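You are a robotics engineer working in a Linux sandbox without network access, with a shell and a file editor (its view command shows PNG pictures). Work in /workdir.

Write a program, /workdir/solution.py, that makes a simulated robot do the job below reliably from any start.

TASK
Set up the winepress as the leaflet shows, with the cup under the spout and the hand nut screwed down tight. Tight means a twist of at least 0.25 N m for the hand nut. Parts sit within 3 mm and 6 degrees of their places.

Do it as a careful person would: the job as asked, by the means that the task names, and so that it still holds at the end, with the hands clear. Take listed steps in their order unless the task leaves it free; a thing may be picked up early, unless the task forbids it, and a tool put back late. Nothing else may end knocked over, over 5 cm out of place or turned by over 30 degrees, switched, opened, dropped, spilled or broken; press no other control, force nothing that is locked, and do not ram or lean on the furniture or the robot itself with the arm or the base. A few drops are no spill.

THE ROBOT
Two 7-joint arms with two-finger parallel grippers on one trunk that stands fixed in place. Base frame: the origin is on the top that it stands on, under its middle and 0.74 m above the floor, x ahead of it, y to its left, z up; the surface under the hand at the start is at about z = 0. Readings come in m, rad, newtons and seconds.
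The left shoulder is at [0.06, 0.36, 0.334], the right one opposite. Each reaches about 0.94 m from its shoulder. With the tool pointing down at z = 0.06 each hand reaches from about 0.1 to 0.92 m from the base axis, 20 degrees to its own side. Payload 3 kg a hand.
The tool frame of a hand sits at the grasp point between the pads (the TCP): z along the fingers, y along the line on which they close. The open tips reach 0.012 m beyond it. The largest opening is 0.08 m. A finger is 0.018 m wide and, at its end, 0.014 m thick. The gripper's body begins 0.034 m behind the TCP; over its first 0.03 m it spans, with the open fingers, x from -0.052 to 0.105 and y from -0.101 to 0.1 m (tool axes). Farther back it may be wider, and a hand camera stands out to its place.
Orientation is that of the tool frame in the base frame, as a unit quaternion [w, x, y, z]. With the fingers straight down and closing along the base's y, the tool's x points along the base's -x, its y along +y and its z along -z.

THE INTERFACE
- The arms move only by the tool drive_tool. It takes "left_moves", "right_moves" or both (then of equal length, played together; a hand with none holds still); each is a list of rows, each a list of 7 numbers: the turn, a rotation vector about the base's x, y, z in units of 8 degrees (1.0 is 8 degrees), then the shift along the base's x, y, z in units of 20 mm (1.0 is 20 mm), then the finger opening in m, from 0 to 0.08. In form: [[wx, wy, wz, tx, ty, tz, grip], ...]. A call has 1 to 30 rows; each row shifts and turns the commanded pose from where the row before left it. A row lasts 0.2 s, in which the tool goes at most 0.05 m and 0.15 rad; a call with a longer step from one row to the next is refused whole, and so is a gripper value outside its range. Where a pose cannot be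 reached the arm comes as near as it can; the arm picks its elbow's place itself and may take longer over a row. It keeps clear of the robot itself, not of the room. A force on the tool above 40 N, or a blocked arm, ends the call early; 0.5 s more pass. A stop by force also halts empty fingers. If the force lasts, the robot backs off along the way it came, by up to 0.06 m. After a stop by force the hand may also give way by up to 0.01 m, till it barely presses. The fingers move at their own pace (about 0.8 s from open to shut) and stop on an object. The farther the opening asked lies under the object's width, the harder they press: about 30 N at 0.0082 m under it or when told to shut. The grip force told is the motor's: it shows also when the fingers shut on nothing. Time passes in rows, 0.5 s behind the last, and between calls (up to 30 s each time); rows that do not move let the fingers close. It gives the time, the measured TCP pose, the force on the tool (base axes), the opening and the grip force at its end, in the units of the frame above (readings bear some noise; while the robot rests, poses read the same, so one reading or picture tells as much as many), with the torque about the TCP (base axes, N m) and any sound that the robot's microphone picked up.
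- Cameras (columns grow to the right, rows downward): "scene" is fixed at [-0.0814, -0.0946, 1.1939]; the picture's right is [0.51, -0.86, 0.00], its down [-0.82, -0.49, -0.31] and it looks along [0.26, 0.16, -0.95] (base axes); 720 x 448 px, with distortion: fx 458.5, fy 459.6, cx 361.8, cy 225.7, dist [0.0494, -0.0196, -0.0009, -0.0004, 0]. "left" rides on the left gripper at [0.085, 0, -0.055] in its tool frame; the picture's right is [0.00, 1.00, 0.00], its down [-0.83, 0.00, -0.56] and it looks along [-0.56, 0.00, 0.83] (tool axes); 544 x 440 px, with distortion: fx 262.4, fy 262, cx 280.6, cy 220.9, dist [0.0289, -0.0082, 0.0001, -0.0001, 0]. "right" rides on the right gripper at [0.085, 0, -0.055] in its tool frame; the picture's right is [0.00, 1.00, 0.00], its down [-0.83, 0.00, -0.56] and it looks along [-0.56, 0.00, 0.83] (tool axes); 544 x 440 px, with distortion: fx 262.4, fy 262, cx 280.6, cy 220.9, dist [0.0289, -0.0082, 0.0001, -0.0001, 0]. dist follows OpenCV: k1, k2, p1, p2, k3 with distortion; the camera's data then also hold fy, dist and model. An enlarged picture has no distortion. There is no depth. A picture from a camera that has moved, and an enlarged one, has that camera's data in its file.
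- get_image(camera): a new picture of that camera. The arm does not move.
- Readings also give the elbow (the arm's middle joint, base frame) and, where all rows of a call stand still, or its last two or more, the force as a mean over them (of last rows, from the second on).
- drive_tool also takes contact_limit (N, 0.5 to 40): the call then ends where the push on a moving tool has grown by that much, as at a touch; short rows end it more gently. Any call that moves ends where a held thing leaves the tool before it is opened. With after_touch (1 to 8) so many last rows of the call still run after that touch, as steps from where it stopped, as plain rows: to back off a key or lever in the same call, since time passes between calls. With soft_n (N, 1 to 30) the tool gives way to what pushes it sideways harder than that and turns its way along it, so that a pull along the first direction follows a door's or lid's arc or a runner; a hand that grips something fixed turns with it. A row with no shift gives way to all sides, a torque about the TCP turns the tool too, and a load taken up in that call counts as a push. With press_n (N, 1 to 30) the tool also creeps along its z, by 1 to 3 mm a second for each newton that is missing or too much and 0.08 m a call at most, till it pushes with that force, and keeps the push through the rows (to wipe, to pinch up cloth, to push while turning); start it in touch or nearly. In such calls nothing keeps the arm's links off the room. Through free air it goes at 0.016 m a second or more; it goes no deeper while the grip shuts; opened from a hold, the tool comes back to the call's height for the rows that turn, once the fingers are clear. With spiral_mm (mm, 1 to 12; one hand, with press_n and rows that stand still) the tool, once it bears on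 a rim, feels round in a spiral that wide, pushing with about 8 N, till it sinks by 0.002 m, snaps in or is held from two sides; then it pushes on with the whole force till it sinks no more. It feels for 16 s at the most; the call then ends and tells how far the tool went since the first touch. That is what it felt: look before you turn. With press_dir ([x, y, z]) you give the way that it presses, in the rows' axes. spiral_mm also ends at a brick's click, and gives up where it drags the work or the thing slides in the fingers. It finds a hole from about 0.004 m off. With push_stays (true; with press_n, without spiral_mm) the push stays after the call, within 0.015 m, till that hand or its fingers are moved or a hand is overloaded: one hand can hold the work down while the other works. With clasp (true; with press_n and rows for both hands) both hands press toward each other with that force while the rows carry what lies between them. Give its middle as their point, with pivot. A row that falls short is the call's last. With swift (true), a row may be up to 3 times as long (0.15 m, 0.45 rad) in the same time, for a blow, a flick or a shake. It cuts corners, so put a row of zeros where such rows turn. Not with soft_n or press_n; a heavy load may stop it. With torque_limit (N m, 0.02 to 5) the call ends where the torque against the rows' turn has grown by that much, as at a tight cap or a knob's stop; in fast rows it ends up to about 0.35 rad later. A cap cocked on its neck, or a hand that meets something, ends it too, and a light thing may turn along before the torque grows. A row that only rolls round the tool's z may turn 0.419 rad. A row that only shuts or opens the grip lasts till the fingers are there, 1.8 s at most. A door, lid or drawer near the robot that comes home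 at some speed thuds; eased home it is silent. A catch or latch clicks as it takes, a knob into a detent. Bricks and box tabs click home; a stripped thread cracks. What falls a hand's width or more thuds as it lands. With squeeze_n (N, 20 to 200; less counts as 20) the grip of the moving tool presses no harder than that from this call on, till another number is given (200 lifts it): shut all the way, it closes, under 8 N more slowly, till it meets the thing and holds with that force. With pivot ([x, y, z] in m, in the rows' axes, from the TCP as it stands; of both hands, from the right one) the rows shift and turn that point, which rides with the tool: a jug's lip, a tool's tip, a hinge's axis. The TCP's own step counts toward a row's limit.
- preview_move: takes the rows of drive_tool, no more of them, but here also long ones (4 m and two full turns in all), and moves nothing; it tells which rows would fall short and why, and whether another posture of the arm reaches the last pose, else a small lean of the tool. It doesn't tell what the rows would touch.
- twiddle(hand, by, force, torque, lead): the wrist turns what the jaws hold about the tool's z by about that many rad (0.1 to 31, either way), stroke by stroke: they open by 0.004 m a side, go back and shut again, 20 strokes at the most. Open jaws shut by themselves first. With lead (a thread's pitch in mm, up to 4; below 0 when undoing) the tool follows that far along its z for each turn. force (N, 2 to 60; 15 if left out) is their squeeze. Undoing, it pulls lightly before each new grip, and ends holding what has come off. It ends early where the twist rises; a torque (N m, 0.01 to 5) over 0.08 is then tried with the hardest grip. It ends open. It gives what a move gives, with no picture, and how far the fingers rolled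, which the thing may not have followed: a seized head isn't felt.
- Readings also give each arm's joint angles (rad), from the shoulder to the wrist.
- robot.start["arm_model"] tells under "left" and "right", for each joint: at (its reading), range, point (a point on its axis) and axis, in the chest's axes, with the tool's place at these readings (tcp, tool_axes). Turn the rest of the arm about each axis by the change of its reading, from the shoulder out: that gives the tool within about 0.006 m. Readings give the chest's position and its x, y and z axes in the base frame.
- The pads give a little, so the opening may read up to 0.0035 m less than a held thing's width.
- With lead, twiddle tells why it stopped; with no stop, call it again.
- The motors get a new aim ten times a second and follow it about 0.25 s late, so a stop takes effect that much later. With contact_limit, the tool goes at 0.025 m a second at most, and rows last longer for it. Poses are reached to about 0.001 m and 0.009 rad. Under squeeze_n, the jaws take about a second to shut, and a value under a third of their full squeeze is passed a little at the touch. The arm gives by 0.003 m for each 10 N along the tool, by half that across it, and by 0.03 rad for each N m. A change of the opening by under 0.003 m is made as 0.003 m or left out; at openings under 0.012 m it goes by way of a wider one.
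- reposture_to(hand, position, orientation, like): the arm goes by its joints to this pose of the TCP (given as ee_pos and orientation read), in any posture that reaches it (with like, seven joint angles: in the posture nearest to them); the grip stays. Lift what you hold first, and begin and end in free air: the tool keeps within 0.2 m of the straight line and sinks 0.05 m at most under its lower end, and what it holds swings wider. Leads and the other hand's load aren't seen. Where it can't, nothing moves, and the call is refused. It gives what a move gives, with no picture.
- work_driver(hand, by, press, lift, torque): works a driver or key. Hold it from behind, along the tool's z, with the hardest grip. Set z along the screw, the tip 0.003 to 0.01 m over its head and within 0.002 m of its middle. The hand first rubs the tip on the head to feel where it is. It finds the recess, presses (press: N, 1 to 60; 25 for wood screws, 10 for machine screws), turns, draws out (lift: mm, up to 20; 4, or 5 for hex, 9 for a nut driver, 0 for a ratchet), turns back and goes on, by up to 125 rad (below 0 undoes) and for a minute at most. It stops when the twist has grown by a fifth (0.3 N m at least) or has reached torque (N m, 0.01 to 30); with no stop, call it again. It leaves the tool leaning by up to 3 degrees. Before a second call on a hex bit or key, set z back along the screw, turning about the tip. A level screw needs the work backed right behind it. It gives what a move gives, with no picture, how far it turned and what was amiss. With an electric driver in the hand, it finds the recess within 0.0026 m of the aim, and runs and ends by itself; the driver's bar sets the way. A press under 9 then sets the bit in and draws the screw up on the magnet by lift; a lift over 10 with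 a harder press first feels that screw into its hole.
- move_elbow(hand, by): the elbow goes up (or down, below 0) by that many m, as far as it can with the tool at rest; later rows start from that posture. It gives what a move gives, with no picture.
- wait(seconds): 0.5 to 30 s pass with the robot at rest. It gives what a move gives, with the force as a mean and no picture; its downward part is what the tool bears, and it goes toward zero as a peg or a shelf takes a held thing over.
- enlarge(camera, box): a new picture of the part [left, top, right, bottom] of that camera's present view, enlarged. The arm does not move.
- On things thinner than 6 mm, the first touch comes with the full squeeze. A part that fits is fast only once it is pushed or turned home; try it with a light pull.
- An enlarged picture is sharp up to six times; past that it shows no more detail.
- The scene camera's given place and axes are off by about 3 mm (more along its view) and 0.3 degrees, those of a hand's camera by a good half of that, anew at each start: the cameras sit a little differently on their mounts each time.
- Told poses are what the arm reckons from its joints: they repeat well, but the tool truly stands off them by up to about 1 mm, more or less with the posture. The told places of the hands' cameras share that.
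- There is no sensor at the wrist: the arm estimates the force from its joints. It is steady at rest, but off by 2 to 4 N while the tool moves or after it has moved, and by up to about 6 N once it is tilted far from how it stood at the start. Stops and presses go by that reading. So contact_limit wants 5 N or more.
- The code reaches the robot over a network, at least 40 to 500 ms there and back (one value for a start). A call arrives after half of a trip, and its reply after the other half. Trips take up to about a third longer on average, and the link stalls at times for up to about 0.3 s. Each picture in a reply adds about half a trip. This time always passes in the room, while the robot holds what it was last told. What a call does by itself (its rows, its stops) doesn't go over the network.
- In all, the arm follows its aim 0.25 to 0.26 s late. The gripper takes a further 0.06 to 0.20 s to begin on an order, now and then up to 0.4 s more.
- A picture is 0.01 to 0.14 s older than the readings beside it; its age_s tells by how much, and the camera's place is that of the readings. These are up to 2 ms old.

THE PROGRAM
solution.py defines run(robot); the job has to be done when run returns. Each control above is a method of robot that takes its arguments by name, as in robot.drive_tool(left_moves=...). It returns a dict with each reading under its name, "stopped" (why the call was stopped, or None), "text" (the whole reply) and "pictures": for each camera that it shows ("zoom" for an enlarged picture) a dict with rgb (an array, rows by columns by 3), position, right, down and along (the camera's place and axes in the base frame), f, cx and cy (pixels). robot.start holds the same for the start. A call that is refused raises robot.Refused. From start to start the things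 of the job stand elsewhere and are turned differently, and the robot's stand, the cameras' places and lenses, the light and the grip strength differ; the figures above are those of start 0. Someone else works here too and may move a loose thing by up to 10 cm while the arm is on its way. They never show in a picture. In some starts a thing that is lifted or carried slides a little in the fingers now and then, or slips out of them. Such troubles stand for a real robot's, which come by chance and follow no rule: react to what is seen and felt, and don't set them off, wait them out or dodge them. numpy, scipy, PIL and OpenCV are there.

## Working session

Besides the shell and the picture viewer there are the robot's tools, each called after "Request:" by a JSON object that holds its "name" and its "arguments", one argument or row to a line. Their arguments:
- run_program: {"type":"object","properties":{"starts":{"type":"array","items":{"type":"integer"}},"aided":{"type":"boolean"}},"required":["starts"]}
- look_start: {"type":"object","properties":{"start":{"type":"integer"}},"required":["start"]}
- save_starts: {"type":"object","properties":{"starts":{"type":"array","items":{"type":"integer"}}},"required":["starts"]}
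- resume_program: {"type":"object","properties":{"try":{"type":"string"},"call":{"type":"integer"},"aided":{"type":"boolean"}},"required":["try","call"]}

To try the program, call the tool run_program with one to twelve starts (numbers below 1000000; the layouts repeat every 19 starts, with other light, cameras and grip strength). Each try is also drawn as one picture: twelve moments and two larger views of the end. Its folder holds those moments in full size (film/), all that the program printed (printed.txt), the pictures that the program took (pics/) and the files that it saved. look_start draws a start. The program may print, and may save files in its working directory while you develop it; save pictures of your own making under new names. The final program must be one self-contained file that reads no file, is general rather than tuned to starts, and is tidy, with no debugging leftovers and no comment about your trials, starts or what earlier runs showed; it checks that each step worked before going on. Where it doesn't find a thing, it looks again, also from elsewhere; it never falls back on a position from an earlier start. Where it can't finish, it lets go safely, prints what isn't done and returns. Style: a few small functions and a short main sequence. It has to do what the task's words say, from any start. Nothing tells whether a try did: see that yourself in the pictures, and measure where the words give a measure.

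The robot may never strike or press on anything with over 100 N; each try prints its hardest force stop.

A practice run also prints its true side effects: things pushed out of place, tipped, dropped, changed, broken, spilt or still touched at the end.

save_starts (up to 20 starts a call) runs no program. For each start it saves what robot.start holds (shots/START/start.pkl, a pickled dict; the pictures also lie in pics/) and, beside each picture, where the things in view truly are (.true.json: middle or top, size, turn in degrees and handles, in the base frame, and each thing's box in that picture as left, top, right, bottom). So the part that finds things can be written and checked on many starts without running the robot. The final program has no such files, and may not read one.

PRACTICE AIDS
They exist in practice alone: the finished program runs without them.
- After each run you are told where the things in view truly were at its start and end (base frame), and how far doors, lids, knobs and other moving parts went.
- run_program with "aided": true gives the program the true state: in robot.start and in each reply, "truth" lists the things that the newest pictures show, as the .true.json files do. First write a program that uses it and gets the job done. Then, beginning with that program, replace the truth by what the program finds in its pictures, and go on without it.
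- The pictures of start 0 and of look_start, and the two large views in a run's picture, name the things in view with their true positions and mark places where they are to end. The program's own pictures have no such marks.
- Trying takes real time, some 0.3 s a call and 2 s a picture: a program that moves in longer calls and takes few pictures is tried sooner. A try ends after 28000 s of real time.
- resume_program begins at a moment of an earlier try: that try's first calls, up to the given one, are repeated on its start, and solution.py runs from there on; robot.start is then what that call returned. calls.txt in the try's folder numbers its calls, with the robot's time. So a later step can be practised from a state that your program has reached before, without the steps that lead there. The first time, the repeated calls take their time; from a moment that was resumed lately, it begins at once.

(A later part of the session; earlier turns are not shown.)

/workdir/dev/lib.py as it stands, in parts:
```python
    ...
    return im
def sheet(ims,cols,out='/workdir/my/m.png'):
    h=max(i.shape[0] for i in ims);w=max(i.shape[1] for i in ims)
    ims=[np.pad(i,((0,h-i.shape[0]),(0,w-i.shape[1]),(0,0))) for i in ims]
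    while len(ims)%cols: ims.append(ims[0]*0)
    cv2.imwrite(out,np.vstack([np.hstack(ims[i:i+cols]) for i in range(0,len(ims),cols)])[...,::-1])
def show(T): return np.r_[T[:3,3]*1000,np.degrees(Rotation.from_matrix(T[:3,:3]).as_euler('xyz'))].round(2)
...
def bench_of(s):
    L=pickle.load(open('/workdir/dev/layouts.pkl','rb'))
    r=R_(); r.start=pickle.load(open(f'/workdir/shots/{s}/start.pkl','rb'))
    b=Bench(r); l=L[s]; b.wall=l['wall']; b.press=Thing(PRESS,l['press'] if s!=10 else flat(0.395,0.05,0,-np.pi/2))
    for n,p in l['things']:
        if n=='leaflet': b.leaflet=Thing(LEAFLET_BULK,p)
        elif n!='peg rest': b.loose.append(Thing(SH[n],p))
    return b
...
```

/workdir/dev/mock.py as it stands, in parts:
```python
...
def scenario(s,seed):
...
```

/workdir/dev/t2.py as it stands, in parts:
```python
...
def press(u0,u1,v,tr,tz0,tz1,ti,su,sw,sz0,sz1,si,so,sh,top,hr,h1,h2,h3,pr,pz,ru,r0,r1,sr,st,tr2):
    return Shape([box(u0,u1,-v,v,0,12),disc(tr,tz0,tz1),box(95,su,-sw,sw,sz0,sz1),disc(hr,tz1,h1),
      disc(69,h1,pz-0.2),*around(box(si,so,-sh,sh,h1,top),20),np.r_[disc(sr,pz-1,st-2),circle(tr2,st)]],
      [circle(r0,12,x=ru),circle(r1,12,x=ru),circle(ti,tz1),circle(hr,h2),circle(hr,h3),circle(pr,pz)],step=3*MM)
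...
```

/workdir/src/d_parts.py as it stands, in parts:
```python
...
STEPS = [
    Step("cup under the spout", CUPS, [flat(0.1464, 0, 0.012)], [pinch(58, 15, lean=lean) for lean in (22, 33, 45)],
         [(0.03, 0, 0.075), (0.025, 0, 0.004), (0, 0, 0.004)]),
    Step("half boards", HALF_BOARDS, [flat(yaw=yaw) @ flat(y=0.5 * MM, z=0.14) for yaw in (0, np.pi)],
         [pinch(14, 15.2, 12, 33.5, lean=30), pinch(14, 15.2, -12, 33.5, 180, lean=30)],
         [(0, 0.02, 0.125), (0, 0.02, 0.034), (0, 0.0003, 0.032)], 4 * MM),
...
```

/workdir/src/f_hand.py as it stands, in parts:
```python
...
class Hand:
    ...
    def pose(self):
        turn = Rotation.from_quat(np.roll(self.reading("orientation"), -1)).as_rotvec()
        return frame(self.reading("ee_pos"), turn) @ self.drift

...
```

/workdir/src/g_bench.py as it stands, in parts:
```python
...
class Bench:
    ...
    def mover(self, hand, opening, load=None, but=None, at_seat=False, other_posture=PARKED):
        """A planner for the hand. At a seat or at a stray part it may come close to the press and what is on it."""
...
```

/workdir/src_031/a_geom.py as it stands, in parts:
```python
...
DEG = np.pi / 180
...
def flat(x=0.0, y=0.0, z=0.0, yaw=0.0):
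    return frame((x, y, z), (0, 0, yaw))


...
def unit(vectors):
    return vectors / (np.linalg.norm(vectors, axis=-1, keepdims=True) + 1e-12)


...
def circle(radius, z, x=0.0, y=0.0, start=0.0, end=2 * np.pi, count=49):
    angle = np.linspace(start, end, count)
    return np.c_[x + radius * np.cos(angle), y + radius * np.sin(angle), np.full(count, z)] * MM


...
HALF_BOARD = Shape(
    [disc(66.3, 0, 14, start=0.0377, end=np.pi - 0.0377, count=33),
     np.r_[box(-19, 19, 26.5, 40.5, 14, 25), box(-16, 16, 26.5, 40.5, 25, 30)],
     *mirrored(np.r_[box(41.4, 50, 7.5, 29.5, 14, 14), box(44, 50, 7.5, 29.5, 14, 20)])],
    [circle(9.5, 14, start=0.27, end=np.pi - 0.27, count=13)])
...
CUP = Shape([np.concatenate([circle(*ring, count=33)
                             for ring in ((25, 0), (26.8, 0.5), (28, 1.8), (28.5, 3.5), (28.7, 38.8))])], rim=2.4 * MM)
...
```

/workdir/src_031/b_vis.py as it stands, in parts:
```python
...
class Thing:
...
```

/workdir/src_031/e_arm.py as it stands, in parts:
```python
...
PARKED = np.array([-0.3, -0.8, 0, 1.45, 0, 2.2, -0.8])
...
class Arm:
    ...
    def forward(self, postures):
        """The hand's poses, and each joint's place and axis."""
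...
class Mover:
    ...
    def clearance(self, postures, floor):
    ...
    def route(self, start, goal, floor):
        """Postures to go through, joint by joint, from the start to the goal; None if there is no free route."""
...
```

Request:
{"name": "run_program", "arguments": {
  "starts": [0,1,2,3,4,5,6,7],
  "aided": true
}}

```text
start 0: the program ran to its end; ended at 6604 s after 2724 calls; force stops 1, the hardest at 40 N; side effects: none; picture: runs/035_start0/film.png
truly, at the start (base frame, m): half board middle [0.229, 0.327, 0.015], turned 161.0 degrees; notched block middle [0.237, -0.387, 0.013], turned 15.0 degrees; notched block middle [0.174, -0.176, 0.013], turned -133.0 degrees; half board middle [0.395, 0.409, 0.015], turned -84.0 degrees; notched block middle [0.186, -0.008, 0.013], turned -121.0 degrees; notched block middle [0.313, -0.257, 0.013], turned -47.0 degrees; pressure plate middle [0.501, 0.234, 0.011], turned -69.0 degrees; thick washer middle [0.505, 0.411, 0.012], turned -87.0 degrees; enamel cup middle [0.642, 0.068, 0.02], turned 127.0 degrees; hand nut middle [0.183, 0.176, 0.012], turned -128.0 degrees; peg rest middle [0.505, 0.411, 0.007], turned -87.0 degrees; leaflet middle [0.694, 0.404, 0.133], turned -86.0 degrees
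truly, at the end (base frame, m): half board middle [0.407, 0.096, 0.164], turned 23.0 degrees; notched block middle [0.237, -0.387, 0.013], turned 15.0 degrees; notched block middle [0.174, -0.176, 0.013], turned -133.0 degrees; half board middle [0.641, -0.001, 0.015], turned -60.0 degrees; notched block middle [0.186, -0.008, 0.013], turned -121.0 degrees; notched block middle [0.313, -0.257, 0.013], turned -47.0 degrees; pressure plate middle [0.501, 0.234, 0.011], turned -69.0 degrees; thick washer middle [0.505, 0.411, 0.012], turned -87.0 degrees; enamel cup middle [0.395, -0.097, 0.032], turned 151.0 degrees; hand nut middle [0.183, 0.176, 0.012], turned -128.0 degrees
DROP half boards [-10.9 -35.8 264.9]
half boards: the half board slipped in the right hand and fell
half boards: the left hand stopped 6 mm short
half boards: the right hand stopped 8 mm short
half boards: the half board was stopped 18 mm too high
half boards: the right hand stopped 5 mm short
half boards: the left hand stopped 3 mm short
half boards: the left hand stopped 70 mm short
half boards: the left hand stopped 5 mm short
Not done: half boards, lower blocks, upper blocks, pressure plate, washer, hand nut, tightening (half boards: too many tries)

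start 1: the program ran to its end; ended at 15626 s after 6956 calls; force stops 0; side effects: none; picture: runs/035_start1/film.png
truly, at the start (base frame, m): half board middle [0.182, 0.037, 0.015], turned -97.0 degrees; notched block middle [0.312, -0.408, 0.013], turned -162.0 degrees; notched block middle [0.214, -0.184, 0.013], turned -61.0 degrees; half board middle [0.33, 0.336, 0.015], turned 113.0 degrees; notched block middle [0.616, -0.059, 0.013], turned 24.0 degrees; notched block middle [0.629, -0.194, 0.013], turned -62.0 degrees; pressure plate middle [0.632, 0.037, 0.011], turned 178.0 degrees; thick washer middle [0.487, 0.253, 0.012], turned -73.0 degrees; enamel cup middle [0.524, -0.304, 0.02], turned 173.0 degrees; hand nut middle [0.142, 0.181, 0.012], turned 160.0 degrees; leaflet middle [0.696, 0.315, 0.133], turned -88.0 degrees; peg rest middle [0.487, 0.253, 0.007], turned -73.0 degrees
truly, at the end (base frame, m): half board middle [0.36, 0.05, 0.155], turned 90.0 degrees; notched block middle [0.43, 0.049, 0.185], turned -90.0 degrees; notched block middle [0.4, 0.08, 0.167], turned 180.0 degrees; half board middle [0.431, 0.051, 0.155], turned -90.0 degrees; notched block middle [0.34, 0.301, 0.013], turned 0.0 degrees; notched block middle [0.399, 0.02, 0.167], turned 0.0 degrees; pressure plate middle [0.794, 0.016, 0.011], turned 114.0 degrees; thick washer middle [0.487, 0.253, 0.012], turned -73.0 degrees; enamel cup middle [0.396, -0.097, 0.032], turned -86.0 degrees; hand nut middle [0.142, 0.181, 0.012], turned 160.0 degrees
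DROP upper blocks [-10.3  73.6 268.6]
upper blocks: the block slipped in the right hand and fell
DROP pressure plate [  2.2  21.1 284.6]
pressure plate: the pressure plate slipped in the left hand and fell
pressure plate: the block is no longer where it was
pressure plate: the right hand stopped 4 mm short
pressure plate: the block is no longer where it was
pressure plate: reposture_to was refused: it found no way there; nothing moved
pressure plate: out of reach
pressure plate: out of reach
pressure plate: out of reach
pressure plate: out of reach
pressure plate: out of reach
pressure plate: out of reach
pressure plate: out of reach
pressure plate: out of reach
pressure plate: out of reach
pressure plate: out of reach
pressure plate: out of reach
pressure plate: out of reach
pressure plate: out of reach
pressure plate: out of reach
pressure plate: out of reach
pressure plate: out of reach
pressure plate: out of reach
pressure plate: out of reach
pressure plate: out of reach
pressure plate: out of reach
pressure plate: out of reach
pressure plate: out of reach
pressure plate: out of reach
Not done: half boards, lower blocks, upper blocks, pressure plate, washer, hand nut, tightening (pressure plate: too many tries)

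start 2: the program ran to its end; ended at 1300 s after 749 calls; force stops 1, the hardest at 40 N; side effects: none; picture: runs/035_start2/film.png
truly, at the start (base frame, m): half board middle [0.151, 0.162, 0.015], turned 175.0 degrees; notched block middle [0.191, -0.348, 0.013], turned 151.0 degrees; notched block middle [0.4, -0.218, 0.013], turned 44.0 degrees; half board middle [0.355, 0.531, 0.015], turned 151.0 degrees; notched block middle [0.173, -0.167, 0.013], turned 111.0 degrees; notched block middle [0.487, -0.383, 0.013], turned 59.0 degrees; pressure plate middle [0.421, 0.252, 0.011], turned -156.0 degrees; thick washer middle [0.464, 0.417, 0.012], turned -97.0 degrees; enamel cup middle [0.627, -0.038, 0.02], turned -131.0 degrees; hand nut middle [0.377, 0.406, 0.012], turned -113.0 degrees; leaflet middle [0.668, 0.317, 0.133], turned -88.0 degrees; peg rest middle [0.464, 0.417, 0.007], turned -97.0 degrees
truly, at the end (base frame, m): half board middle [0.361, 0.05, 0.155], turned 90.0 degrees; notched block middle [0.365, 0.05, 0.185], turned -90.0 degrees; notched block middle [0.425, 0.05, 0.185], turned 90.0 degrees; half board middle [0.431, 0.05, 0.155], turned -91.0 degrees; notched block middle [0.395, 0.081, 0.167], turned 0.0 degrees; notched block middle [0.395, 0.02, 0.167], turned 0.0 degrees; pressure plate middle [0.395, 0.05, 0.208], turned 154.0 degrees; thick washer middle [0.395, 0.049, 0.222], turned -87.0 degrees; enamel cup middle [0.395, -0.096, 0.032], turned -156.0 degrees; hand nut middle [0.395, 0.05, 0.238], turned -178.0 degrees
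half boards: the half board slipped in the left hand and fell
half boards: the left hand stopped 60 mm short
half boards: the half board was stopped 9 mm too high
DROP half boards [  7.6 -30.6 264.7]
half boards: the half board slipped in the right hand and fell
half boards: the half board slipped in the right hand and fell
DROP upper blocks [ -1.7 -27.3 269.1]
upper blocks: the block slipped in the left hand and fell
DROP upper blocks [ 45.1  65.8 269.1]
upper blocks: the block slipped in the right hand and fell

start 3: the program ran to its end; ended at 1901 s after 1225 calls; force stops 0; side effects: none; picture: runs/035_start3/film.png
truly, at the start (base frame, m): half board middle [0.362, 0.403, 0.015], turned -38.0 degrees; notched block middle [0.244, -0.389, 0.013], turned 38.0 degrees; notched block middle [0.301, -0.526, 0.013], turned -4.0 degrees; half board middle [0.611, -0.093, 0.015], turned -149.0 degrees; notched block middle [0.193, -0.097, 0.013], turned 151.0 degrees; notched block middle [0.375, -0.332, 0.013], turned -91.0 degrees; pressure plate middle [0.375, 0.184, 0.011], turned 64.0 degrees; thick washer middle [0.487, 0.186, 0.012], turned -70.0 degrees; enamel cup middle [0.231, -0.227, 0.02], turned -5.0 degrees; hand nut middle [0.244, 0.075, 0.012], turned -166.0 degrees; leaflet middle [0.67, 0.245, 0.133], turned -85.0 degrees; peg rest middle [0.487, 0.186, 0.007], turned -70.0 degrees
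truly, at the end (base frame, m): 
half boards: the half board slipped in the right hand and fell
half boards: the half board slipped in the right hand and fell
DROP half boards [  8.5  -7.  264.8]
half boards: the half board slipped in the right hand and fell
DROP upper blocks [-41.6 -38.3 268.8]
upper blocks: the block slipped in the left hand and fell
DROP hand nut [ 27.4 -28.9 287.9]
hand nut: the hand nut slipped in the right hand and fell
hand nut: the left arm would fall short
hand nut: the right arm would fall short
hand nut: the left arm would fall short
hand nut: the right arm would fall short
hand nut: the right arm would fall short
hand nut: the left arm would fall short
hand nut: the right arm would fall short
hand nut: the left arm would fall short
hand nut: the right arm would fall short
hand nut: the right arm would fall short
hand nut: the left arm would fall short
hand nut: the right arm would fall short
hand nut: the right arm would fall short
hand nut: the left arm would fall short
hand nut: the right arm would fall short
hand nut: the left arm would fall short
hand nut: the right arm would fall short
hand nut: the right arm would fall short
hand nut: the left arm would fall short
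hand nut: the right arm would fall short
hand nut: the left arm would fall short
hand nut: the right arm would fall short
hand nut: the right arm would fall short
hand nut: the left arm would fall short
hand nut: the right arm would fall short
hand nut: the right arm would fall short
hand nut: the left arm would fall short
hand nut: the right arm would fall short
hand nut: the right arm would fall short
Not done: hand nut, tightening (hand nut: too many tries)

start 4: the program ran to its end; ended at 1895 s after 896 calls; force stops 0; side effects: none; picture: runs/035_start4/film.png
truly, at the start (base frame, m): notched block middle [0.217, 0.067, 0.013], turned -13.0 degrees; notched block middle [0.291, -0.279, 0.013], turned -92.0 degrees; half board middle [0.334, 0.548, 0.015], turned 125.0 degrees; notched block middle [0.336, -0.152, 0.013], turned -118.0 degrees; notched block middle [0.465, -0.23, 0.013], turned 108.0 degrees; pressure plate middle [0.582, 0.156, 0.011], turned -11.0 degrees; thick washer middle [0.495, 0.453, 0.012], turned -78.0 degrees; enamel cup middle [0.637, -0.15, 0.02], turned 122.0 degrees; hand nut middle [0.21, 0.442, 0.012], turned -143.0 degrees
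truly, at the end (base frame, m): half board middle [0.43, 0.15, 0.155], turned -90.0 degrees; notched block middle [0.217, 0.067, 0.013], turned -13.0 degrees; notched block middle [0.291, -0.279, 0.013], turned -92.0 degrees; half board middle [0.344, 0.157, 0.171], turned 41.0 degrees; notched block middle [0.336, -0.152, 0.013], turned -118.0 degrees; notched block middle [0.465, -0.23, 0.013], turned 108.0 degrees; pressure plate middle [0.582, 0.156, 0.011], turned -11.0 degrees; thick washer middle [0.495, 0.453, 0.012], turned -78.0 degrees; enamel cup middle [0.395, 0.004, 0.032], turned -158.0 degrees; hand nut middle [0.21, 0.442, 0.012], turned -143.0 degrees
DROP half boards [-28.8  27.3 264.8]
half boards: the half board slipped in the left hand and fell
half boards: the right hand stopped 27 mm short
Not done: half boards, lower blocks, upper blocks, pressure plate, washer, hand nut, tightening (no half board was found)

start 5: the program ran to its end; ended at 1194 s after 641 calls; force stops 0; side effects: none; picture: runs/035_start5/film.png
truly, at the start (base frame, m): half board middle [0.387, 0.395, 0.015], turned 150.0 degrees; notched block middle [0.129, 0.125, 0.013], turned -83.0 degrees; notched block middle [0.33, -0.341, 0.013], turned 66.0 degrees; half board middle [0.485, 0.222, 0.015], turned -165.0 degrees; notched block middle [0.074, -0.123, 0.013], turned -30.0 degrees; notched block middle [0.199, -0.23, 0.013], turned 54.0 degrees; pressure plate middle [0.418, -0.127, 0.011], turned 107.0 degrees; thick washer middle [0.584, 0.155, 0.012], turned -166.0 degrees; enamel cup middle [0.328, -0.219, 0.02], turned -168.0 degrees; hand nut middle [0.698, 0.278, 0.012], turned 22.0 degrees; leaflet middle [0.749, 0.083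, 0.133], turned -137.0 degrees; peg rest middle [0.584, 0.155, 0.007], turned -166.0 degrees
truly, at the end (base frame, m): half board middle [0.339, 0.014, 0.155], turned -135.0 degrees; notched block middle [0.336, 0.06, 0.167], turned -45.0 degrees; notched block middle [0.336, 0.017, 0.185], turned -135.0 degrees; half board middle [0.29, 0.064, 0.155], turned 44.0 degrees; notched block middle [0.293, 0.017, 0.167], turned -45.0 degrees; notched block middle [0.293, 0.06, 0.185], turned -136.0 degrees; pressure plate middle [0.314, 0.039, 0.208], turned 145.0 degrees; thick washer middle [0.315, 0.039, 0.222], turned 6.0 degrees; enamel cup middle [0.212, -0.065, 0.032], turned -123.0 degrees; hand nut middle [0.315, 0.039, 0.238], turned -162.0 degrees
cup under the spout: reposture_to was refused: it found no way there; nothing moved
half boards: the half board is no longer where it was
DROP lower blocks [ 40.8   1.  268.6]
lower blocks: the block slipped in the left hand and fell
upper blocks: the block slipped in the left hand and fell
DROP upper blocks [ 47.3   9.5 268.9]
upper blocks: the block slipped in the left hand and fell
upper blocks: the left hand stopped 58 mm short
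DROP washer [ -2.4  10.1 284.9]
washer: the washer slipped in the left hand and fell
washer: no free route for the left arm
washer: no free route for the right arm
washer: no free route for the left arm
washer: no free route for the right arm

start 6: the program ran to its end; ended at 1377 s after 693 calls; force stops 1, the hardest at 149 N; side effects: none; picture: runs/035_start6/film.png
truly, at the start (base frame, m): half board middle [0.195, 0.288, 0.015], turned -73.0 degrees; notched block middle [0.177, -0.029, 0.013], turned -114.0 degrees; notched block middle [0.2, -0.203, 0.013], turned 167.0 degrees; half board middle [0.361, 0.28, 0.015], turned -69.0 degrees; notched block middle [0.557, -0.009, 0.013], turned -97.0 degrees; notched block middle [0.532, -0.279, 0.013], turned -135.0 degrees; pressure plate middle [0.528, 0.245, 0.011], turned -90.0 degrees; thick washer middle [0.548, 0.335, 0.012], turned -90.0 degrees; enamel cup middle [0.619, -0.161, 0.02], turned -20.0 degrees; hand nut middle [0.374, 0.528, 0.012], turned 58.0 degrees; leaflet middle [0.707, 0.319, 0.133], turned -91.0 degrees
truly, at the end (base frame, m): half board middle [0.43, 0.05, 0.155], turned -90.0 degrees; notched block middle [0.393, 0.08, 0.167], turned -179.0 degrees; notched block middle [0.396, 0.021, 0.167], turned 0.0 degrees; half board middle [0.36, 0.05, 0.155], turned 90.0 degrees; notched block middle [0.425, 0.05, 0.185], turned -88.0 degrees; notched block middle [0.364, 0.05, 0.185], turned 91.0 degrees; pressure plate middle [0.394, 0.05, 0.208], turned 61.0 degrees; thick washer middle [0.394, 0.05, 0.222], turned 166.0 degrees; enamel cup middle [0.396, -0.097, 0.032], turned -150.0 degrees; hand nut middle [0.395, 0.05, 0.238], turned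 115.0 degrees
lower blocks: stopped (right hand): the force on the tool passed its limit at 149 N (the readings are from after the stop); the commanded pose is now the measured one
DROP lower blocks [-51.3  28.6 269.5]
lower blocks: the block slipped in the right hand and fell
DROP upper blocks [ 33.7 -14.9 269.1]
upper blocks: the block slipped in the right hand and fell
upper blocks: reposture_to was refused: it found no way there; nothing moved
DROP hand nut [-20.6  47.1 288.3]
hand nut: the hand nut slipped in the left hand and fell

start 7: the program ran to its end; ended at 8872 s after 3842 calls; force stops 0; side effects: none; picture: runs/035_start7/film.png
truly, at the start (base frame, m): half board middle [0.302, 0.367, 0.015], turned 97.0 degrees; notched block middle [0.234, 0.004, 0.013], turned 94.0 degrees; half board middle [0.397, 0.388, 0.015], turned -85.0 degrees; notched block middle [0.606, 0.018, 0.013], turned -151.0 degrees; notched block middle [0.372, -0.178, 0.013], turned 32.0 degrees; pressure plate middle [0.618, 0.191, 0.011], turned 103.0 degrees; thick washer middle [0.492, 0.406, 0.012], turned -64.0 degrees; enamel cup middle [0.541, -0.166, 0.02], turned 113.0 degrees; hand nut middle [0.387, 0.532, 0.012], turned -142.0 degrees; leaflet middle [0.672, 0.493, 0.133], turned -86.0 degrees; peg rest middle [0.492, 0.406, 0.007], turned -64.0 degrees
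truly, at the end (base frame, m): half board middle [0.43, 0.15, 0.155], turned -91.0 degrees; notched block middle [0.234, 0.004, 0.013], turned 94.0 degrees; notched block middle [0.24, -0.249, 0.013], turned -120.0 degrees; half board middle [0.359, 0.15, 0.155], turned 92.0 degrees; notched block middle [0.641, 0.048, 0.013], turned 0.0 degrees; notched block middle [0.397, 0.18, 0.167], turned -3.0 degrees; pressure plate middle [0.618, 0.191, 0.011], turned 103.0 degrees; thick washer middle [0.492, 0.406, 0.012], turned -64.0 degrees; enamel cup middle [0.394, 0.004, 0.032], turned 3.0 degrees; hand nut middle [0.387, 0.532, 0.012], turned -142.0 degrees
DROP lower blocks [-30.5   9.8 269.1]
lower blocks: the block slipped in the right hand and fell
lower blocks: the left hand stopped 4 mm short
lower blocks: out of reach
lower blocks: out of reach
lower blocks: out of reach
lower blocks: out of reach
lower blocks: out of reach
lower blocks: out of reach
lower blocks: out of reach
lower blocks: out of reach
lower blocks: out of reach
lower blocks: out of reach
lower blocks: out of reach
lower blocks: out of reach
lower blocks: out of reach
lower blocks: out of reach
lower blocks: out of reach
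lower blocks: out of reach
lower blocks: out of reach
lower blocks: out of reach
Not done: lower blocks, upper blocks, pressure plate, washer, hand nut, tightening (lower blocks: too many tries)
```

```bash
cd /workdir && grep -n "STOP stopped.*limit" runs/035_*/log.txt | cut -c1-260; n=$(grep "149 N" runs/035_start6/log.txt | head -1 | awk '{print $1}'); awk -v n=$n '$1>=n-12 && $1<=n+6' runs/035_start6/log.txt | grep -v ' fit ' | cut -c1-330
```

```text
runs/035_start0/log.txt:1338:1212 2905.3    . r drive_tool [  0.7   2.4 -34.8] g0 [430.4  34.4 188.8 179.3 -12.4  90.9] w13.6 F [ 1.8 -0.9 -0.4] q [-0.64  1.04  1.49  2.26 -1.19  0.97 -3.2 ] STOP stopped in row 2 (right hand): the force on the tool passed its 
runs/035_start2/log.txt:659: 524  795.0      . r drive_tool [0. 0. 0.] g38 [ 528.1 -226.9   13.  -180.    -0.1 -149.7] w38.0 F [ 0.  -1.3 -0.2] q [ 0.29  0.5  -0.01  2.39  0.01  0.25 -0.25] STOP stopped in row 1 (right hand): the force on the tool passed its l
runs/035_start6/log.txt:247: 179  303.5     . r reposture_to  [436.2   1.4 239.9 151.4  -0.6  60.4] w17.5 F [-1.6 -2.1 -0.4] q [-0.56  0.74  1.61  2.26 -1.3   1.37 -2.5 ] STOP stopped (right hand): the force on the tool passed its limit at 149 N (the readings 
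 167  285.9    . r drive_tool [-19.4  -0.2  -2.2] g0 [428.2  35.3 203.2 178.9 -29.7  90.3] w13.7 F [-1.6 -1.6 -0.7] q [-0.78  1.19  1.49  2.37 -1.35  0.72 -3.18] 
 168  285.9    load [ -2.9 -33.7  34.1 179.1  30.1 179.8] truth-est [ 1.4 -0.   0.4] yaw -90.0 tilt 1
 170  288.3    . r drive_tool [-0.4  0.4  0.4] g0 [428.3  35.6 203.  179.  -30.4  90.4] w13.7 F [-1.7 -2.6 -2.3] q [-0.79  1.2   1.48  2.37 -1.36  0.71 -3.18] 
 171  288.3    load [ -2.9 -33.7  34.1 179.1  30.1 179.8] truth-est [ 1.4 -0.3  0.3] yaw -90.0 tilt 1
 173  291.7    . r drive_tool [ -0.6   0.2 -33.4] g0 [427.9  35.8 171.2 179.7 -30.   90.1] w13.7 F [-1.  -2.1  2.4] q [-0.75  1.2   1.4   2.36 -1.42  0.67 -3.17] 
 174  292.9    . r drive_tool [0. 0. 0.] g18 [427.6  35.9 170.  179.2 -29.8  90.3] w17.5 F [-1.  -0.8  0. ] q [-0.74  1.2   1.4   2.36 -1.42  0.67 -3.16] 
 175  296.9    . r drive_tool [ -0.8 -34.8  60.8] g18 [427.3   1.6 230.9 179.2 -29.8  90.3] w17.5 F [-1.8 -2.1 -1.7] q [-0.92  1.19  1.58  2.44 -1.27  0.78 -3.25] 
 177  296.9  > do_step lower blocks
 177  296.9   > fetch lower blocks
 177  296.9    > pick left 2.00
 178  301.1     . r reposture_to  [426.3 -33.2 291.2 179.  -29.7  90.4] w17.5 F [-0.9 -0.8 -0.6] q [-1.06  1.28  1.77  2.48 -1.17  0.95 -3.31] 
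 179  303.5     . r reposture_to  [436.2   1.4 239.9 151.4  -0.6  60.4] w17.5 F [-1.6 -2.1 -0.4] q [-0.56  0.74  1.61  2.26 -1.3   1.37 -2.5 ] STOP stopped (right hand): the force on the tool passed its limit at 149 N (the readings are fr stopped (right hand): the force on the tool passed its limit at 149 N (the readings are fro
 179  303.5     ! pick stopped (right hand): the force on the tool passed its limit at 149 N (the readings are from after the stop); the commanded pose is now the measured one
 179  303.5    ! fetch stopped (right hand): the force on the tool passed its limit at 149 N (the readings are from after the stop); the commanded pose is now the measured one
 179  303.5   > recover
 179  303.5   TRUE half board [  0.  35. 155.] yaw 0 tilt 0
 179  303.5   TRUE notched block [  79. -218.   13.] yaw -24 tilt 0
 179  303.5   TRUE half board [  0. -35. 155.] yaw 180 tilt 0
 179  303.5   TRUE notched block [ 59. 162.  13.] yaw -7 tilt 0
 179  303.5   TRUE pressure plate [-195.  133.   11.] yaw 0 tilt 0
 179  303.5   TRUE enamel cup [147.   1.  32.] yaw -60 tilt 0
 180  305.1   . r reposture_to  [436.2   2.3 339.2 151.5  -0.6  60.5] w17.5 F [-1.8 -1.7  0.4] q [-0.69  0.67  1.84  2.17 -1.14  1.48 -2.64] 
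 181  307.9   . r reposture_to  [ 515.6 -164.7  250.1  143.6  -16.3  -55.6] w17.5 F [-2.3 -2.7 -0.7] q [-0.25  0.46  0.88  1.83 -0.52  1.72 -1.26] 
 182  310.7   . r reposture_to  [ 568.4 -277.8  407.   179.9  -33.9 -180. ] w17.5 F [-1.  -2.4 -2.5] q [ 0.14  0.27 -0.02  1.49  0.08  1.97  0.13] 
 183  312.0   > scan right
 185  312.0   > inspect
 185  312.0    > is_filled half boards
```

```bash
cd /workdir && sed -n 175,183p runs/035_start6/calls.txt | cut -c1-400; grep "^ 179 " runs/035_start6/log.txt | head -1 | cut -c300-900; awk '$1>=155 && $1<=166' runs/035_start6/log.txt | grep -v ' fit ' | cut -c1-200; ls runs/035_start6/pics | sed -n 1,3p; grep -h "press" runs/035_start6/log.txt | grep -v ' fit ' | head -3
```

```text
175 296.9 s drive_tool
176 297.2 s enlarge
177 298.0 s enlarge
178 301.1 s reposture_to
179 303.5 s reposture_to
180 305.1 s reposture_to
181 307.9 s reposture_to
182 310.7 s reposture_to
183 312.0 s wait
 at 149 N (the readings are from after the stop); the commanded pose is now the measured one
 155  267.4     . r drive_tool [ 0.4 -0.2 59.5] g0 [ 281.1  338.3   90.4 -179.9  -29.9   59.8] w13.7 F [-1.5 -1.  -0.8] q [ 0.9   0.81  0.35  1.7  -1.17  0.29 -2.03] 
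 156  267.4     load [ -2.7 -33.6  34.  179.6  29.8 179.8] truth-est [0.8 0.7 0.4] yaw -120.0 tilt 0
 156  267.4   > place half boards right 1.00
 157  271.4    . r reposture_to  [ 327.7  278.8  161.6 -174.5  -18.9   58.7] w13.7 F [-1.1 -1.1 -2.4] q [ 0.35  0.79  0.89  1.84 -0.96  0.58 -2.44] 
 158  273.3    . r reposture_to  [ 351.5  196.5  296.  -171.1  -15.3   68.8] w13.7 F [-2.1  0.3 -1.8] q [-0.21  0.76  1.45  1.98 -0.77  0.9  -2.82] 
 159  275.2    . r reposture_to  [448.9  35.3 336.4 179.7 -29.8  90. ] w13.7 F [-1.8 -1.4 -1.2] q [-0.82  1.2   1.79  2.25 -1.08  0.99 -3.29] 
 160  276.4    . r reposture_to  [449.   36.1 296.  179.7 -29.8  90.1] w13.7 F [-0.8 -1.  -0.5] q [-0.82  1.19  1.7   2.28 -1.13  0.9  -3.28] 
 162  277.7    load [ -2.7 -33.7  34.  179.3  29.9 179.8] truth-est [0.6 0.1 0.9] yaw -90.0 tilt 0
 164  283.3    . r drive_tool [  0.2  -0.7 -91.2] g0 [448.3  35.4 205.4 179.5 -30.1  90.3] w13.7 F [-1.  -0.9 -0.4] q [-0.77  1.2   1.48  2.32 -1.31  0.73 -3.24] 
 165  283.3    load [ -3.  -33.7  34.1 179.2  30.1 179.8] truth-est [ 0.6 -0.4  0.9] yaw -90.0 tilt 0
000_left.json
000_left.png
000_right.json
   7   10.7  wall [828.   0.   0.   0.   0.   0.] press [394.7  52.2  -0.1   0.   -0.  -90.2] 0.81 leaflet [708.7 319.5  -0.2   0.   -0.  -90.8] 0.90
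  37   61.9  press [394.8  50.2  -0.1   0.   -0.  -90. ] [-0.2 -1.5 -2.5 -0.1  0.  -0.1] [-0.9  0.5 -0.1 -0.1 -0.1  0.1]
 179  303.5   TRUE pressure plate [-195.  133.   11.] yaw 0 tilt 0
```

```bash
cd /workdir && export OMP_NUM_THREADS=1 OPENBLAS_NUM_THREADS=1 && cat > dev/t58.py <<'EOF'
import sys; sys.argv=sys.argv[:1]
exec(open('/workdir/dev/mock.py').read())
b=scenario(6,0); b.press.pose=flat(0.3948,0.0502,0,-90*DEG)
b.loose=[p for p in b.loose if p.shape not in (CUP,HALF_BOARD)]
for st in STEPS[:2]: b.seated+=[Thing(st.kind.shape,b.press.pose@s) for s in st.seats]
h=b.hands[1]; q0=np.array([-0.92,1.19,1.58,2.44,-1.27,0.78,-3.25])
m=b.mover(h,0.0175); r=m.route(q0,PARKED,b.floor)
for a,c in zip([q0,*r],r):
    print('to',c.round(2),show(h.arm.forward(c[None])[0][0]))
    Q=np.linspace(a,c,13)
    for q,room in zip(Q,m.clearance(Q,b.floor)): print('    ',q.round(2),show(h.arm.forward(q[None])[0][0]).round(),'%.0f'%(room*1000))
q=np.array([[-0.56,0.74,1.61,2.26,-1.3,1.37,-2.5]]); print(m.clearance(q,b.floor),show(h.arm.forward(q)[0][0]))
print(h.arm.limits)
EOF
python dev/t58.py
```

```text
to [-1.06  1.29  1.77  2.47 -1.17  0.97 -3.31] [425.86 -33.54 288.58 179.14 -29.2   90.25]
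     [-0.92  1.19  1.58  2.44 -1.27  0.78 -3.25] [427.   1. 227. 179. -29.  90.] 28
     [-0.93  1.2   1.6   2.44 -1.26  0.8  -3.25] [427.  -2. 233. 179. -29.  90.] 30
     [-0.94  1.21  1.61  2.45 -1.25  0.81 -3.26] [427.  -4. 238. 179. -29.  90.] 32
     [-0.95  1.21  1.63  2.45 -1.25  0.83 -3.26] [427.  -6. 243. 179. -29.  90.] 35
     [-0.97  1.22  1.64  2.45 -1.24  0.84 -3.27] [427.  -9. 248. 179. -29.  90.] 37
     [-0.98  1.23  1.66  2.45 -1.23  0.86 -3.27] [427. -12. 253. 179. -29.  90.] 40
     [-0.99  1.24  1.68  2.46 -1.22  0.87 -3.28] [427. -14. 258. 179. -29.  90.] 43
     [-1.    1.25  1.69  2.46 -1.21  0.89 -3.28] [427. -17. 263. 179. -29.  90.] 45
     [-1.01  1.26  1.71  2.46 -1.2   0.9  -3.29] [427. -20. 268. 179. -29.  90.] 48
     [-1.02  1.26  1.73  2.46 -1.2   0.92 -3.29] [427. -23. 273. 179. -29.  90.] 50
     [-1.03  1.27  1.74  2.47 -1.19  0.94 -3.3 ] [426. -27. 278. 179. -29.  90.] 50
     [-1.04  1.28  1.76  2.47 -1.18  0.95 -3.3 ] [426. -30. 283. 179. -29.  90.] 50
     [-1.06  1.29  1.77  2.47 -1.17  0.97 -3.31] [426. -34. 289. 179. -29.  90.] 50
to [-0.3  -0.8   0.    1.45  0.    2.2  -0.8 ] [ 195.1  -401.62  795.9  -167.86   11.56 -150.13]
     [-1.06  1.29  1.77  2.47 -1.17  0.97 -3.31] [426. -34. 289. 179. -29.  90.] 50
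     [-0.99  1.11  1.63  2.39 -1.07  1.07 -3.1 ] [ 448.  -69.  212. -172.  -11.   71.] 33
     [-0.93  0.94  1.48  2.3  -0.98  1.17 -2.89] [ 473. -127.  162. -174.    6.   53.] 35
     [-0.87  0.77  1.33  2.22 -0.88  1.27 -2.68] [ 500. -195.  146.  175.   17.   31.] 50
     [-0.8   0.59  1.18  2.13 -0.78  1.38 -2.47] [ 526. -265.  165.  160.   19.    6.] 50
     [-0.74  0.42  1.03  2.05 -0.68  1.48 -2.26] [ 547. -326.  215.  148.   11.  -18.] 50
     [-0.68  0.24  0.89  1.96 -0.59  1.58 -2.05] [ 556. -373.  290.  143.   -2.  -38.] 50
     [-0.61  0.07  0.74  1.88 -0.49  1.69 -1.84] [ 549. -404.  382.  146.  -15.  -58.] 50
     [-0.55 -0.1   0.59  1.79 -0.39  1.79 -1.64] [ 523. -418.  483.  157.  -24.  -81.] 50
     [-0.49 -0.28  0.44  1.71 -0.29  1.89 -1.43] [ 473. -421.  582.  173.  -25. -104.] 50
     [-0.43 -0.45  0.3   1.62 -0.2   1.99 -1.22] [ 401. -415.  672. -175.  -17. -125.] 50
     [-0.36 -0.63  0.15  1.54 -0.1   2.1  -1.01] [ 307. -407.  746. -168.   -4. -139.] 50
     [-0.3  -0.8   0.    1.45  0.    2.2  -0.8 ] [ 195. -402.  796. -168.   12. -150.] 50
[-0.0059] [436.87  -0.41 238.59 151.59  -0.38  60.13]
[[-2.8623 -1.7279 -2.8623  0.1047 -2.8623 -0.576  -3.6477]
 [ 2.8623  1.7279  2.8623  3.0369  2.8623  3.1241  2.0769]]
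```

```bash
cd /workdir && export OMP_NUM_THREADS=1 OPENBLAS_NUM_THREADS=1 && cat > dev/t59.py <<'EOF'
exec(open('/workdir/dev/lib.py').read())
import re
b=bench_of(6); h=b.hands[1]
q0=np.array([-1.06,1.28,1.77,2.48,-1.17,0.95,-3.31]); q1=np.array([-0.56,0.74,1.61,2.26,-1.3,1.37,-2.5])
for f in (1,.7,.6,.5,.45,.4,.35,.3,.25): q=q0+(q1-q0)/f; print(f,q.round(2),show(h.arm.forward(q[None])[0][0]).round())
rows=[]
for fn in sorted(glob.glob('/workdir/runs/0[23]*/log.txt')):
    last={}; tprev=None; nprev=None
    for l in open(fn):
        m=re.match(r'\s*(\d+)\s+([\d.]+)\s+\. ([lr]) (\w+).* q \[([^\]]*)\](.*)',l)
        if not m: continue
        n,t,s,c,q=int(m[1]),float(m[2]),m[3],m[4],np.array(m[5].split(),float)
        if c=='reposture_to' and s in last and 'STOP' not in m[6]:
            Q=np.linspace(last[s],q,21); P=b.hands[s=='r'].arm.forward(Q)[0][:,:3,3]
            sink=min(P[0,2],P[-1,2])-P[:,2].min(); d=unit(P[-1]-P[0]); u=np.clip((P-P[0])@d,0,np.linalg.norm(P[-1]-P[0])); dev=np.linalg.norm(P-P[0]-u[:,None]*d,axis=1).max()
            dev2=np.linalg.norm(P-np.linspace(P[0],P[-1],21),axis=1).max()
            rows.append((fn.split('/')[-2],n,sink,dev,dev2,np.abs(q-last[s])[:6].max(),np.abs(q-last[s])[6],t-tprev if n==nprev+1 else np.nan,m[6].strip()[:150]))
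        last[s]=q; tprev,nprev=t,n
pickle.dump(rows,open('/workdir/dev/rep.pkl','wb'))
A=np.array([r[2:8] for r in rows]); print(len(A))
print('sink hist',np.histogram(A[:,0],[0,.01,.02,.03,.04,.045,.05,.055,.06,.08,.2])[0])
print('dev hist',np.histogram(A[:,1],[0,.05,.1,.15,.17,.18,.19,.2,.21,.25,1])[0])
print('dev2 hist',np.histogram(A[:,2],[0,.05,.1,.15,.17,.18,.19,.2,.21,.25,1])[0])
print('step hist',np.histogram(A[:,3],[0,.5,1,1.1,1.15,1.2,1.3,1.5,2,9])[0])
for r in rows:
    if r[2]>0.05 or r[3]>0.2 or r[5]>1.25: print(r[0],r[1],np.round(r[2:8],3),r[8])
import collections; print(collections.Counter(r[8][:60] for r in rows).most_common(5))
EOF
python dev/t59.py | head -90
```

```text
1 [-0.56  0.74  1.61  2.26 -1.3   1.37 -2.5 ] [437.  -0. 239. 152.  -0.  60.]
0.7 [-0.35  0.51  1.54  2.17 -1.36  1.55 -2.15] [441.  26. 300. 131. -13.  49.]
0.6 [-0.23  0.38  1.5   2.11 -1.39  1.65 -1.96] [430.  47. 354. 121. -26.  47.]
0.5 [-0.06  0.2   1.45  2.04 -1.43  1.79 -1.69] [391.  76. 445. 109. -49.  50.]
0.45 [ 0.05  0.08  1.41  1.99 -1.46  1.88 -1.51] [347.  90. 513.  96. -66.  59.]
0.4 [ 0.19 -0.07  1.37  1.93 -1.5   2.   -1.28] [272.  94. 599.  12. -82. 142.]
0.35 [ 0.37 -0.26  1.31  1.85 -1.54  2.15 -1.  ] [ 151.   65.  702.  -58.  -56. -146.]
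0.3 [ 0.61 -0.52  1.24  1.75 -1.6   2.35 -0.61] [ -24.  -48.  801.  -69.  -12. -130.]
0.25 [ 0.94 -0.88  1.13  1.6  -1.69  2.63 -0.07] [-196. -329.  829.  -80.   51. -120.]
13869
sink hist [13706   108    36     6     3     0     1     1     0     8]
dev hist [8373 4817  516  108   28    8    9    4    6    0]
dev2 hist [8183 4983  527  108   40    8    4   10    6    0]
step hist [ 2083 10993   761    23     1     5     0     3     0]
021_start56 234 [0.    0.211 0.212 1.09  0.95  2.9  ] 
021_start58 174 [0.    0.2   0.202 0.99  0.39    nan] 
021_start60 23 [0.058 0.098 0.1   0.91  1.25    nan] 
021_start61 125 [0.105 0.141 0.141 1.03  1.16  3.8  ] 
021_start63 165 [0.143 0.15  0.15  1.05  1.25  4.   ] 
022_start101 115 [0.    0.201 0.203 1.02  0.41    nan] 
022_start101 164 [0.139 0.142 0.142 1.04  1.27  3.3  ] 
022_start101 178 [0.    0.113 0.116 1.29  2.09    nan] 
022_start107 320 [0.    0.214 0.215 1.09  0.79  4.   ] 
022_start111 164 [0.143 0.148 0.148 1.05  1.26  4.   ] 
023_start101 118 [0.    0.2   0.202 1.    0.38    nan] 
023_start101 167 [0.147 0.15  0.15  1.05  1.26  3.6  ] 
028_start113 233 [0.    0.212 0.213 1.09  0.95  2.6  ] 
028_start118 129 [0.107 0.141 0.141 1.01  1.15  3.   ] 
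028_start121 321 [0.    0.054 0.06  1.6   2.18    nan] 
028_start122 112 [0.    0.2   0.202 1.09  0.36    nan] 
030_start4 351 [0.    0.214 0.214 1.09  0.79  3.   ] 
032_start126 371 [0.    0.215 0.216 1.1   0.79  3.7  ] 
032_start128 288 [0.    0.214 0.215 1.07  0.56  3.3  ] heard: thud
034_start137 127 [0.109 0.142 0.142 1.01  1.16  3.   ] 
034_start139 178 [0.146 0.149 0.149 1.05  1.26  3.   ] 
035_start0 1219 [0.051 0.051 0.053 0.87  0.04    nan] 
035_start4 397 [0.    0.102 0.102 1.5   0.32  4.   ] 
035_start4 398 [0.    0.119 0.161 1.65  0.89  3.5  ] 
[('', 13785), ('head pan, tilt: [0.155, 1.105]', 82), ('heard: thud', 1), ('the left upper arm leant on something, up to 6 N', 1)]
```

```bash
cd /workdir && export OMP_NUM_THREADS=1 OPENBLAS_NUM_THREADS=1 && cat > dev/t60.py <<'EOF'
exec(open('/workdir/dev/lib.py').read())
import re
b=bench_of(6); rows=[]
for fn in sorted(glob.glob('/workdir/runs/0[23]*/log.txt')):
    last={}; tprev=None; nprev=None; cprev=None; sprev=None; L=open(fn).read().split('\n')
    for i,l in enumerate(L):
        m=re.match(r'\s*(\d+)\s+([\d.]+)\s+\. ([lr]) (\w+).* q \[([^\]]*)\](.*)',l)
        if not m: continue
        n,t,s,c,q=int(m[1]),float(m[2]),m[3],m[4],np.array(m[5].split(),float)
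        if c=='reposture_to' and s in last and 'STOP' not in m[6]:
            chained=cprev==c and sprev==s and n==nprev+1 and ' . ' in L[i-1]
            rows.append(dict(run=fn.split('/')[-2],n=n,s=s,a=last[s],b=q,o=last.get('lr'[s=='l']),dt=t-tprev if chained else np.nan,txt=m[6].strip()))
        last[s]=q; tprev,nprev,cprev,sprev=t,n,c,s
for r in rows:
    P=b.hands[r['s']=='r'].arm.forward(np.linspace(r['a'],r['b'],21))[0][:,:3,3]
    r['sink']=min(P[0,2],P[-1,2])-P[:,2].min(); r['dev']=np.linalg.norm(P-np.linspace(P[0],P[-1],21),axis=1).max(); r['len']=np.linalg.norm(np.diff(P,axis=0),axis=1).sum()
pickle.dump(rows,open('/workdir/dev/rep.pkl','wb'))
R=[r for r in rows if np.isfinite(r['dt'])]; print(len(R))
D=np.array([np.abs(r['b']-r['a']) for r in R]); dt=np.array([r['dt'] for r in R]); ln=np.array([r['len'] for r in R])
im=np.full((700,1400,3),255,np.uint8)
for r,d,t,l in zip(R,D,dt,ln):
    col=(0,0,255) if r['sink']>0.05 else (255,0,0) if r['dev']>0.2 else (90,90,90); rad=1 if col[0]==90 else 4
    cv2.circle(im,(int(d.max()*220),int(690-t*100)),rad,col,-1); cv2.circle(im,(int(700+l*600),int(690-t*100)),rad,col,-1)
for t in range(7): cv2.putText(im,str(t),(0,690-t*100),0,0.5,(0,0,0))
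cv2.imwrite('/workdir/my/m.png',im)
for r in rows:
    if 'leant' in r['txt']: print(r)
EOF
python dev/t60.py; grep -h "leant" runs/*/log.txt | cut -c1-260 | head
```

```text
5465
{'run': '035_start4', 'n': 411, 's': 'r', 'a': array([-0.1 ,  0.71,  1.41,  2.26, -1.15,  0.42, -2.8 ]), 'b': array([-0.55,  0.79,  2.09,  2.25, -0.66,  0.87, -3.17]), 'o': array([-0.31, -0.8 ,  0.  ,  1.45,  0.01,  2.2 , -0.81]), 'dt': 1.900000000000091, 'txt': 'the left upper arm leant on something, up to 6 N', 'sink': np.float64(0.0), 'dev': np.float64(0.01710090079034142), 'len': np.float64(0.2044142866652249)}
 128  192.8    . r reposture_to  [161.7 165.3 449.9 179.8 -30.6 106.6] w13.3 F [-0.2 -1.   0.8] q [-0.54  0.79  2.08  2.25 -0.67  0.86 -3.16]  the left upper arm leant on something, up to 7 N
 411  833.7    . r reposture_to  [162.6 162.4 450.  179.7 -30.4 106.8] w13.3 F [1.2 2.1 1.2] q [-0.55  0.79  2.09  2.25 -0.66  0.87 -3.17]  the left upper arm leant on something, up to 6 N
```

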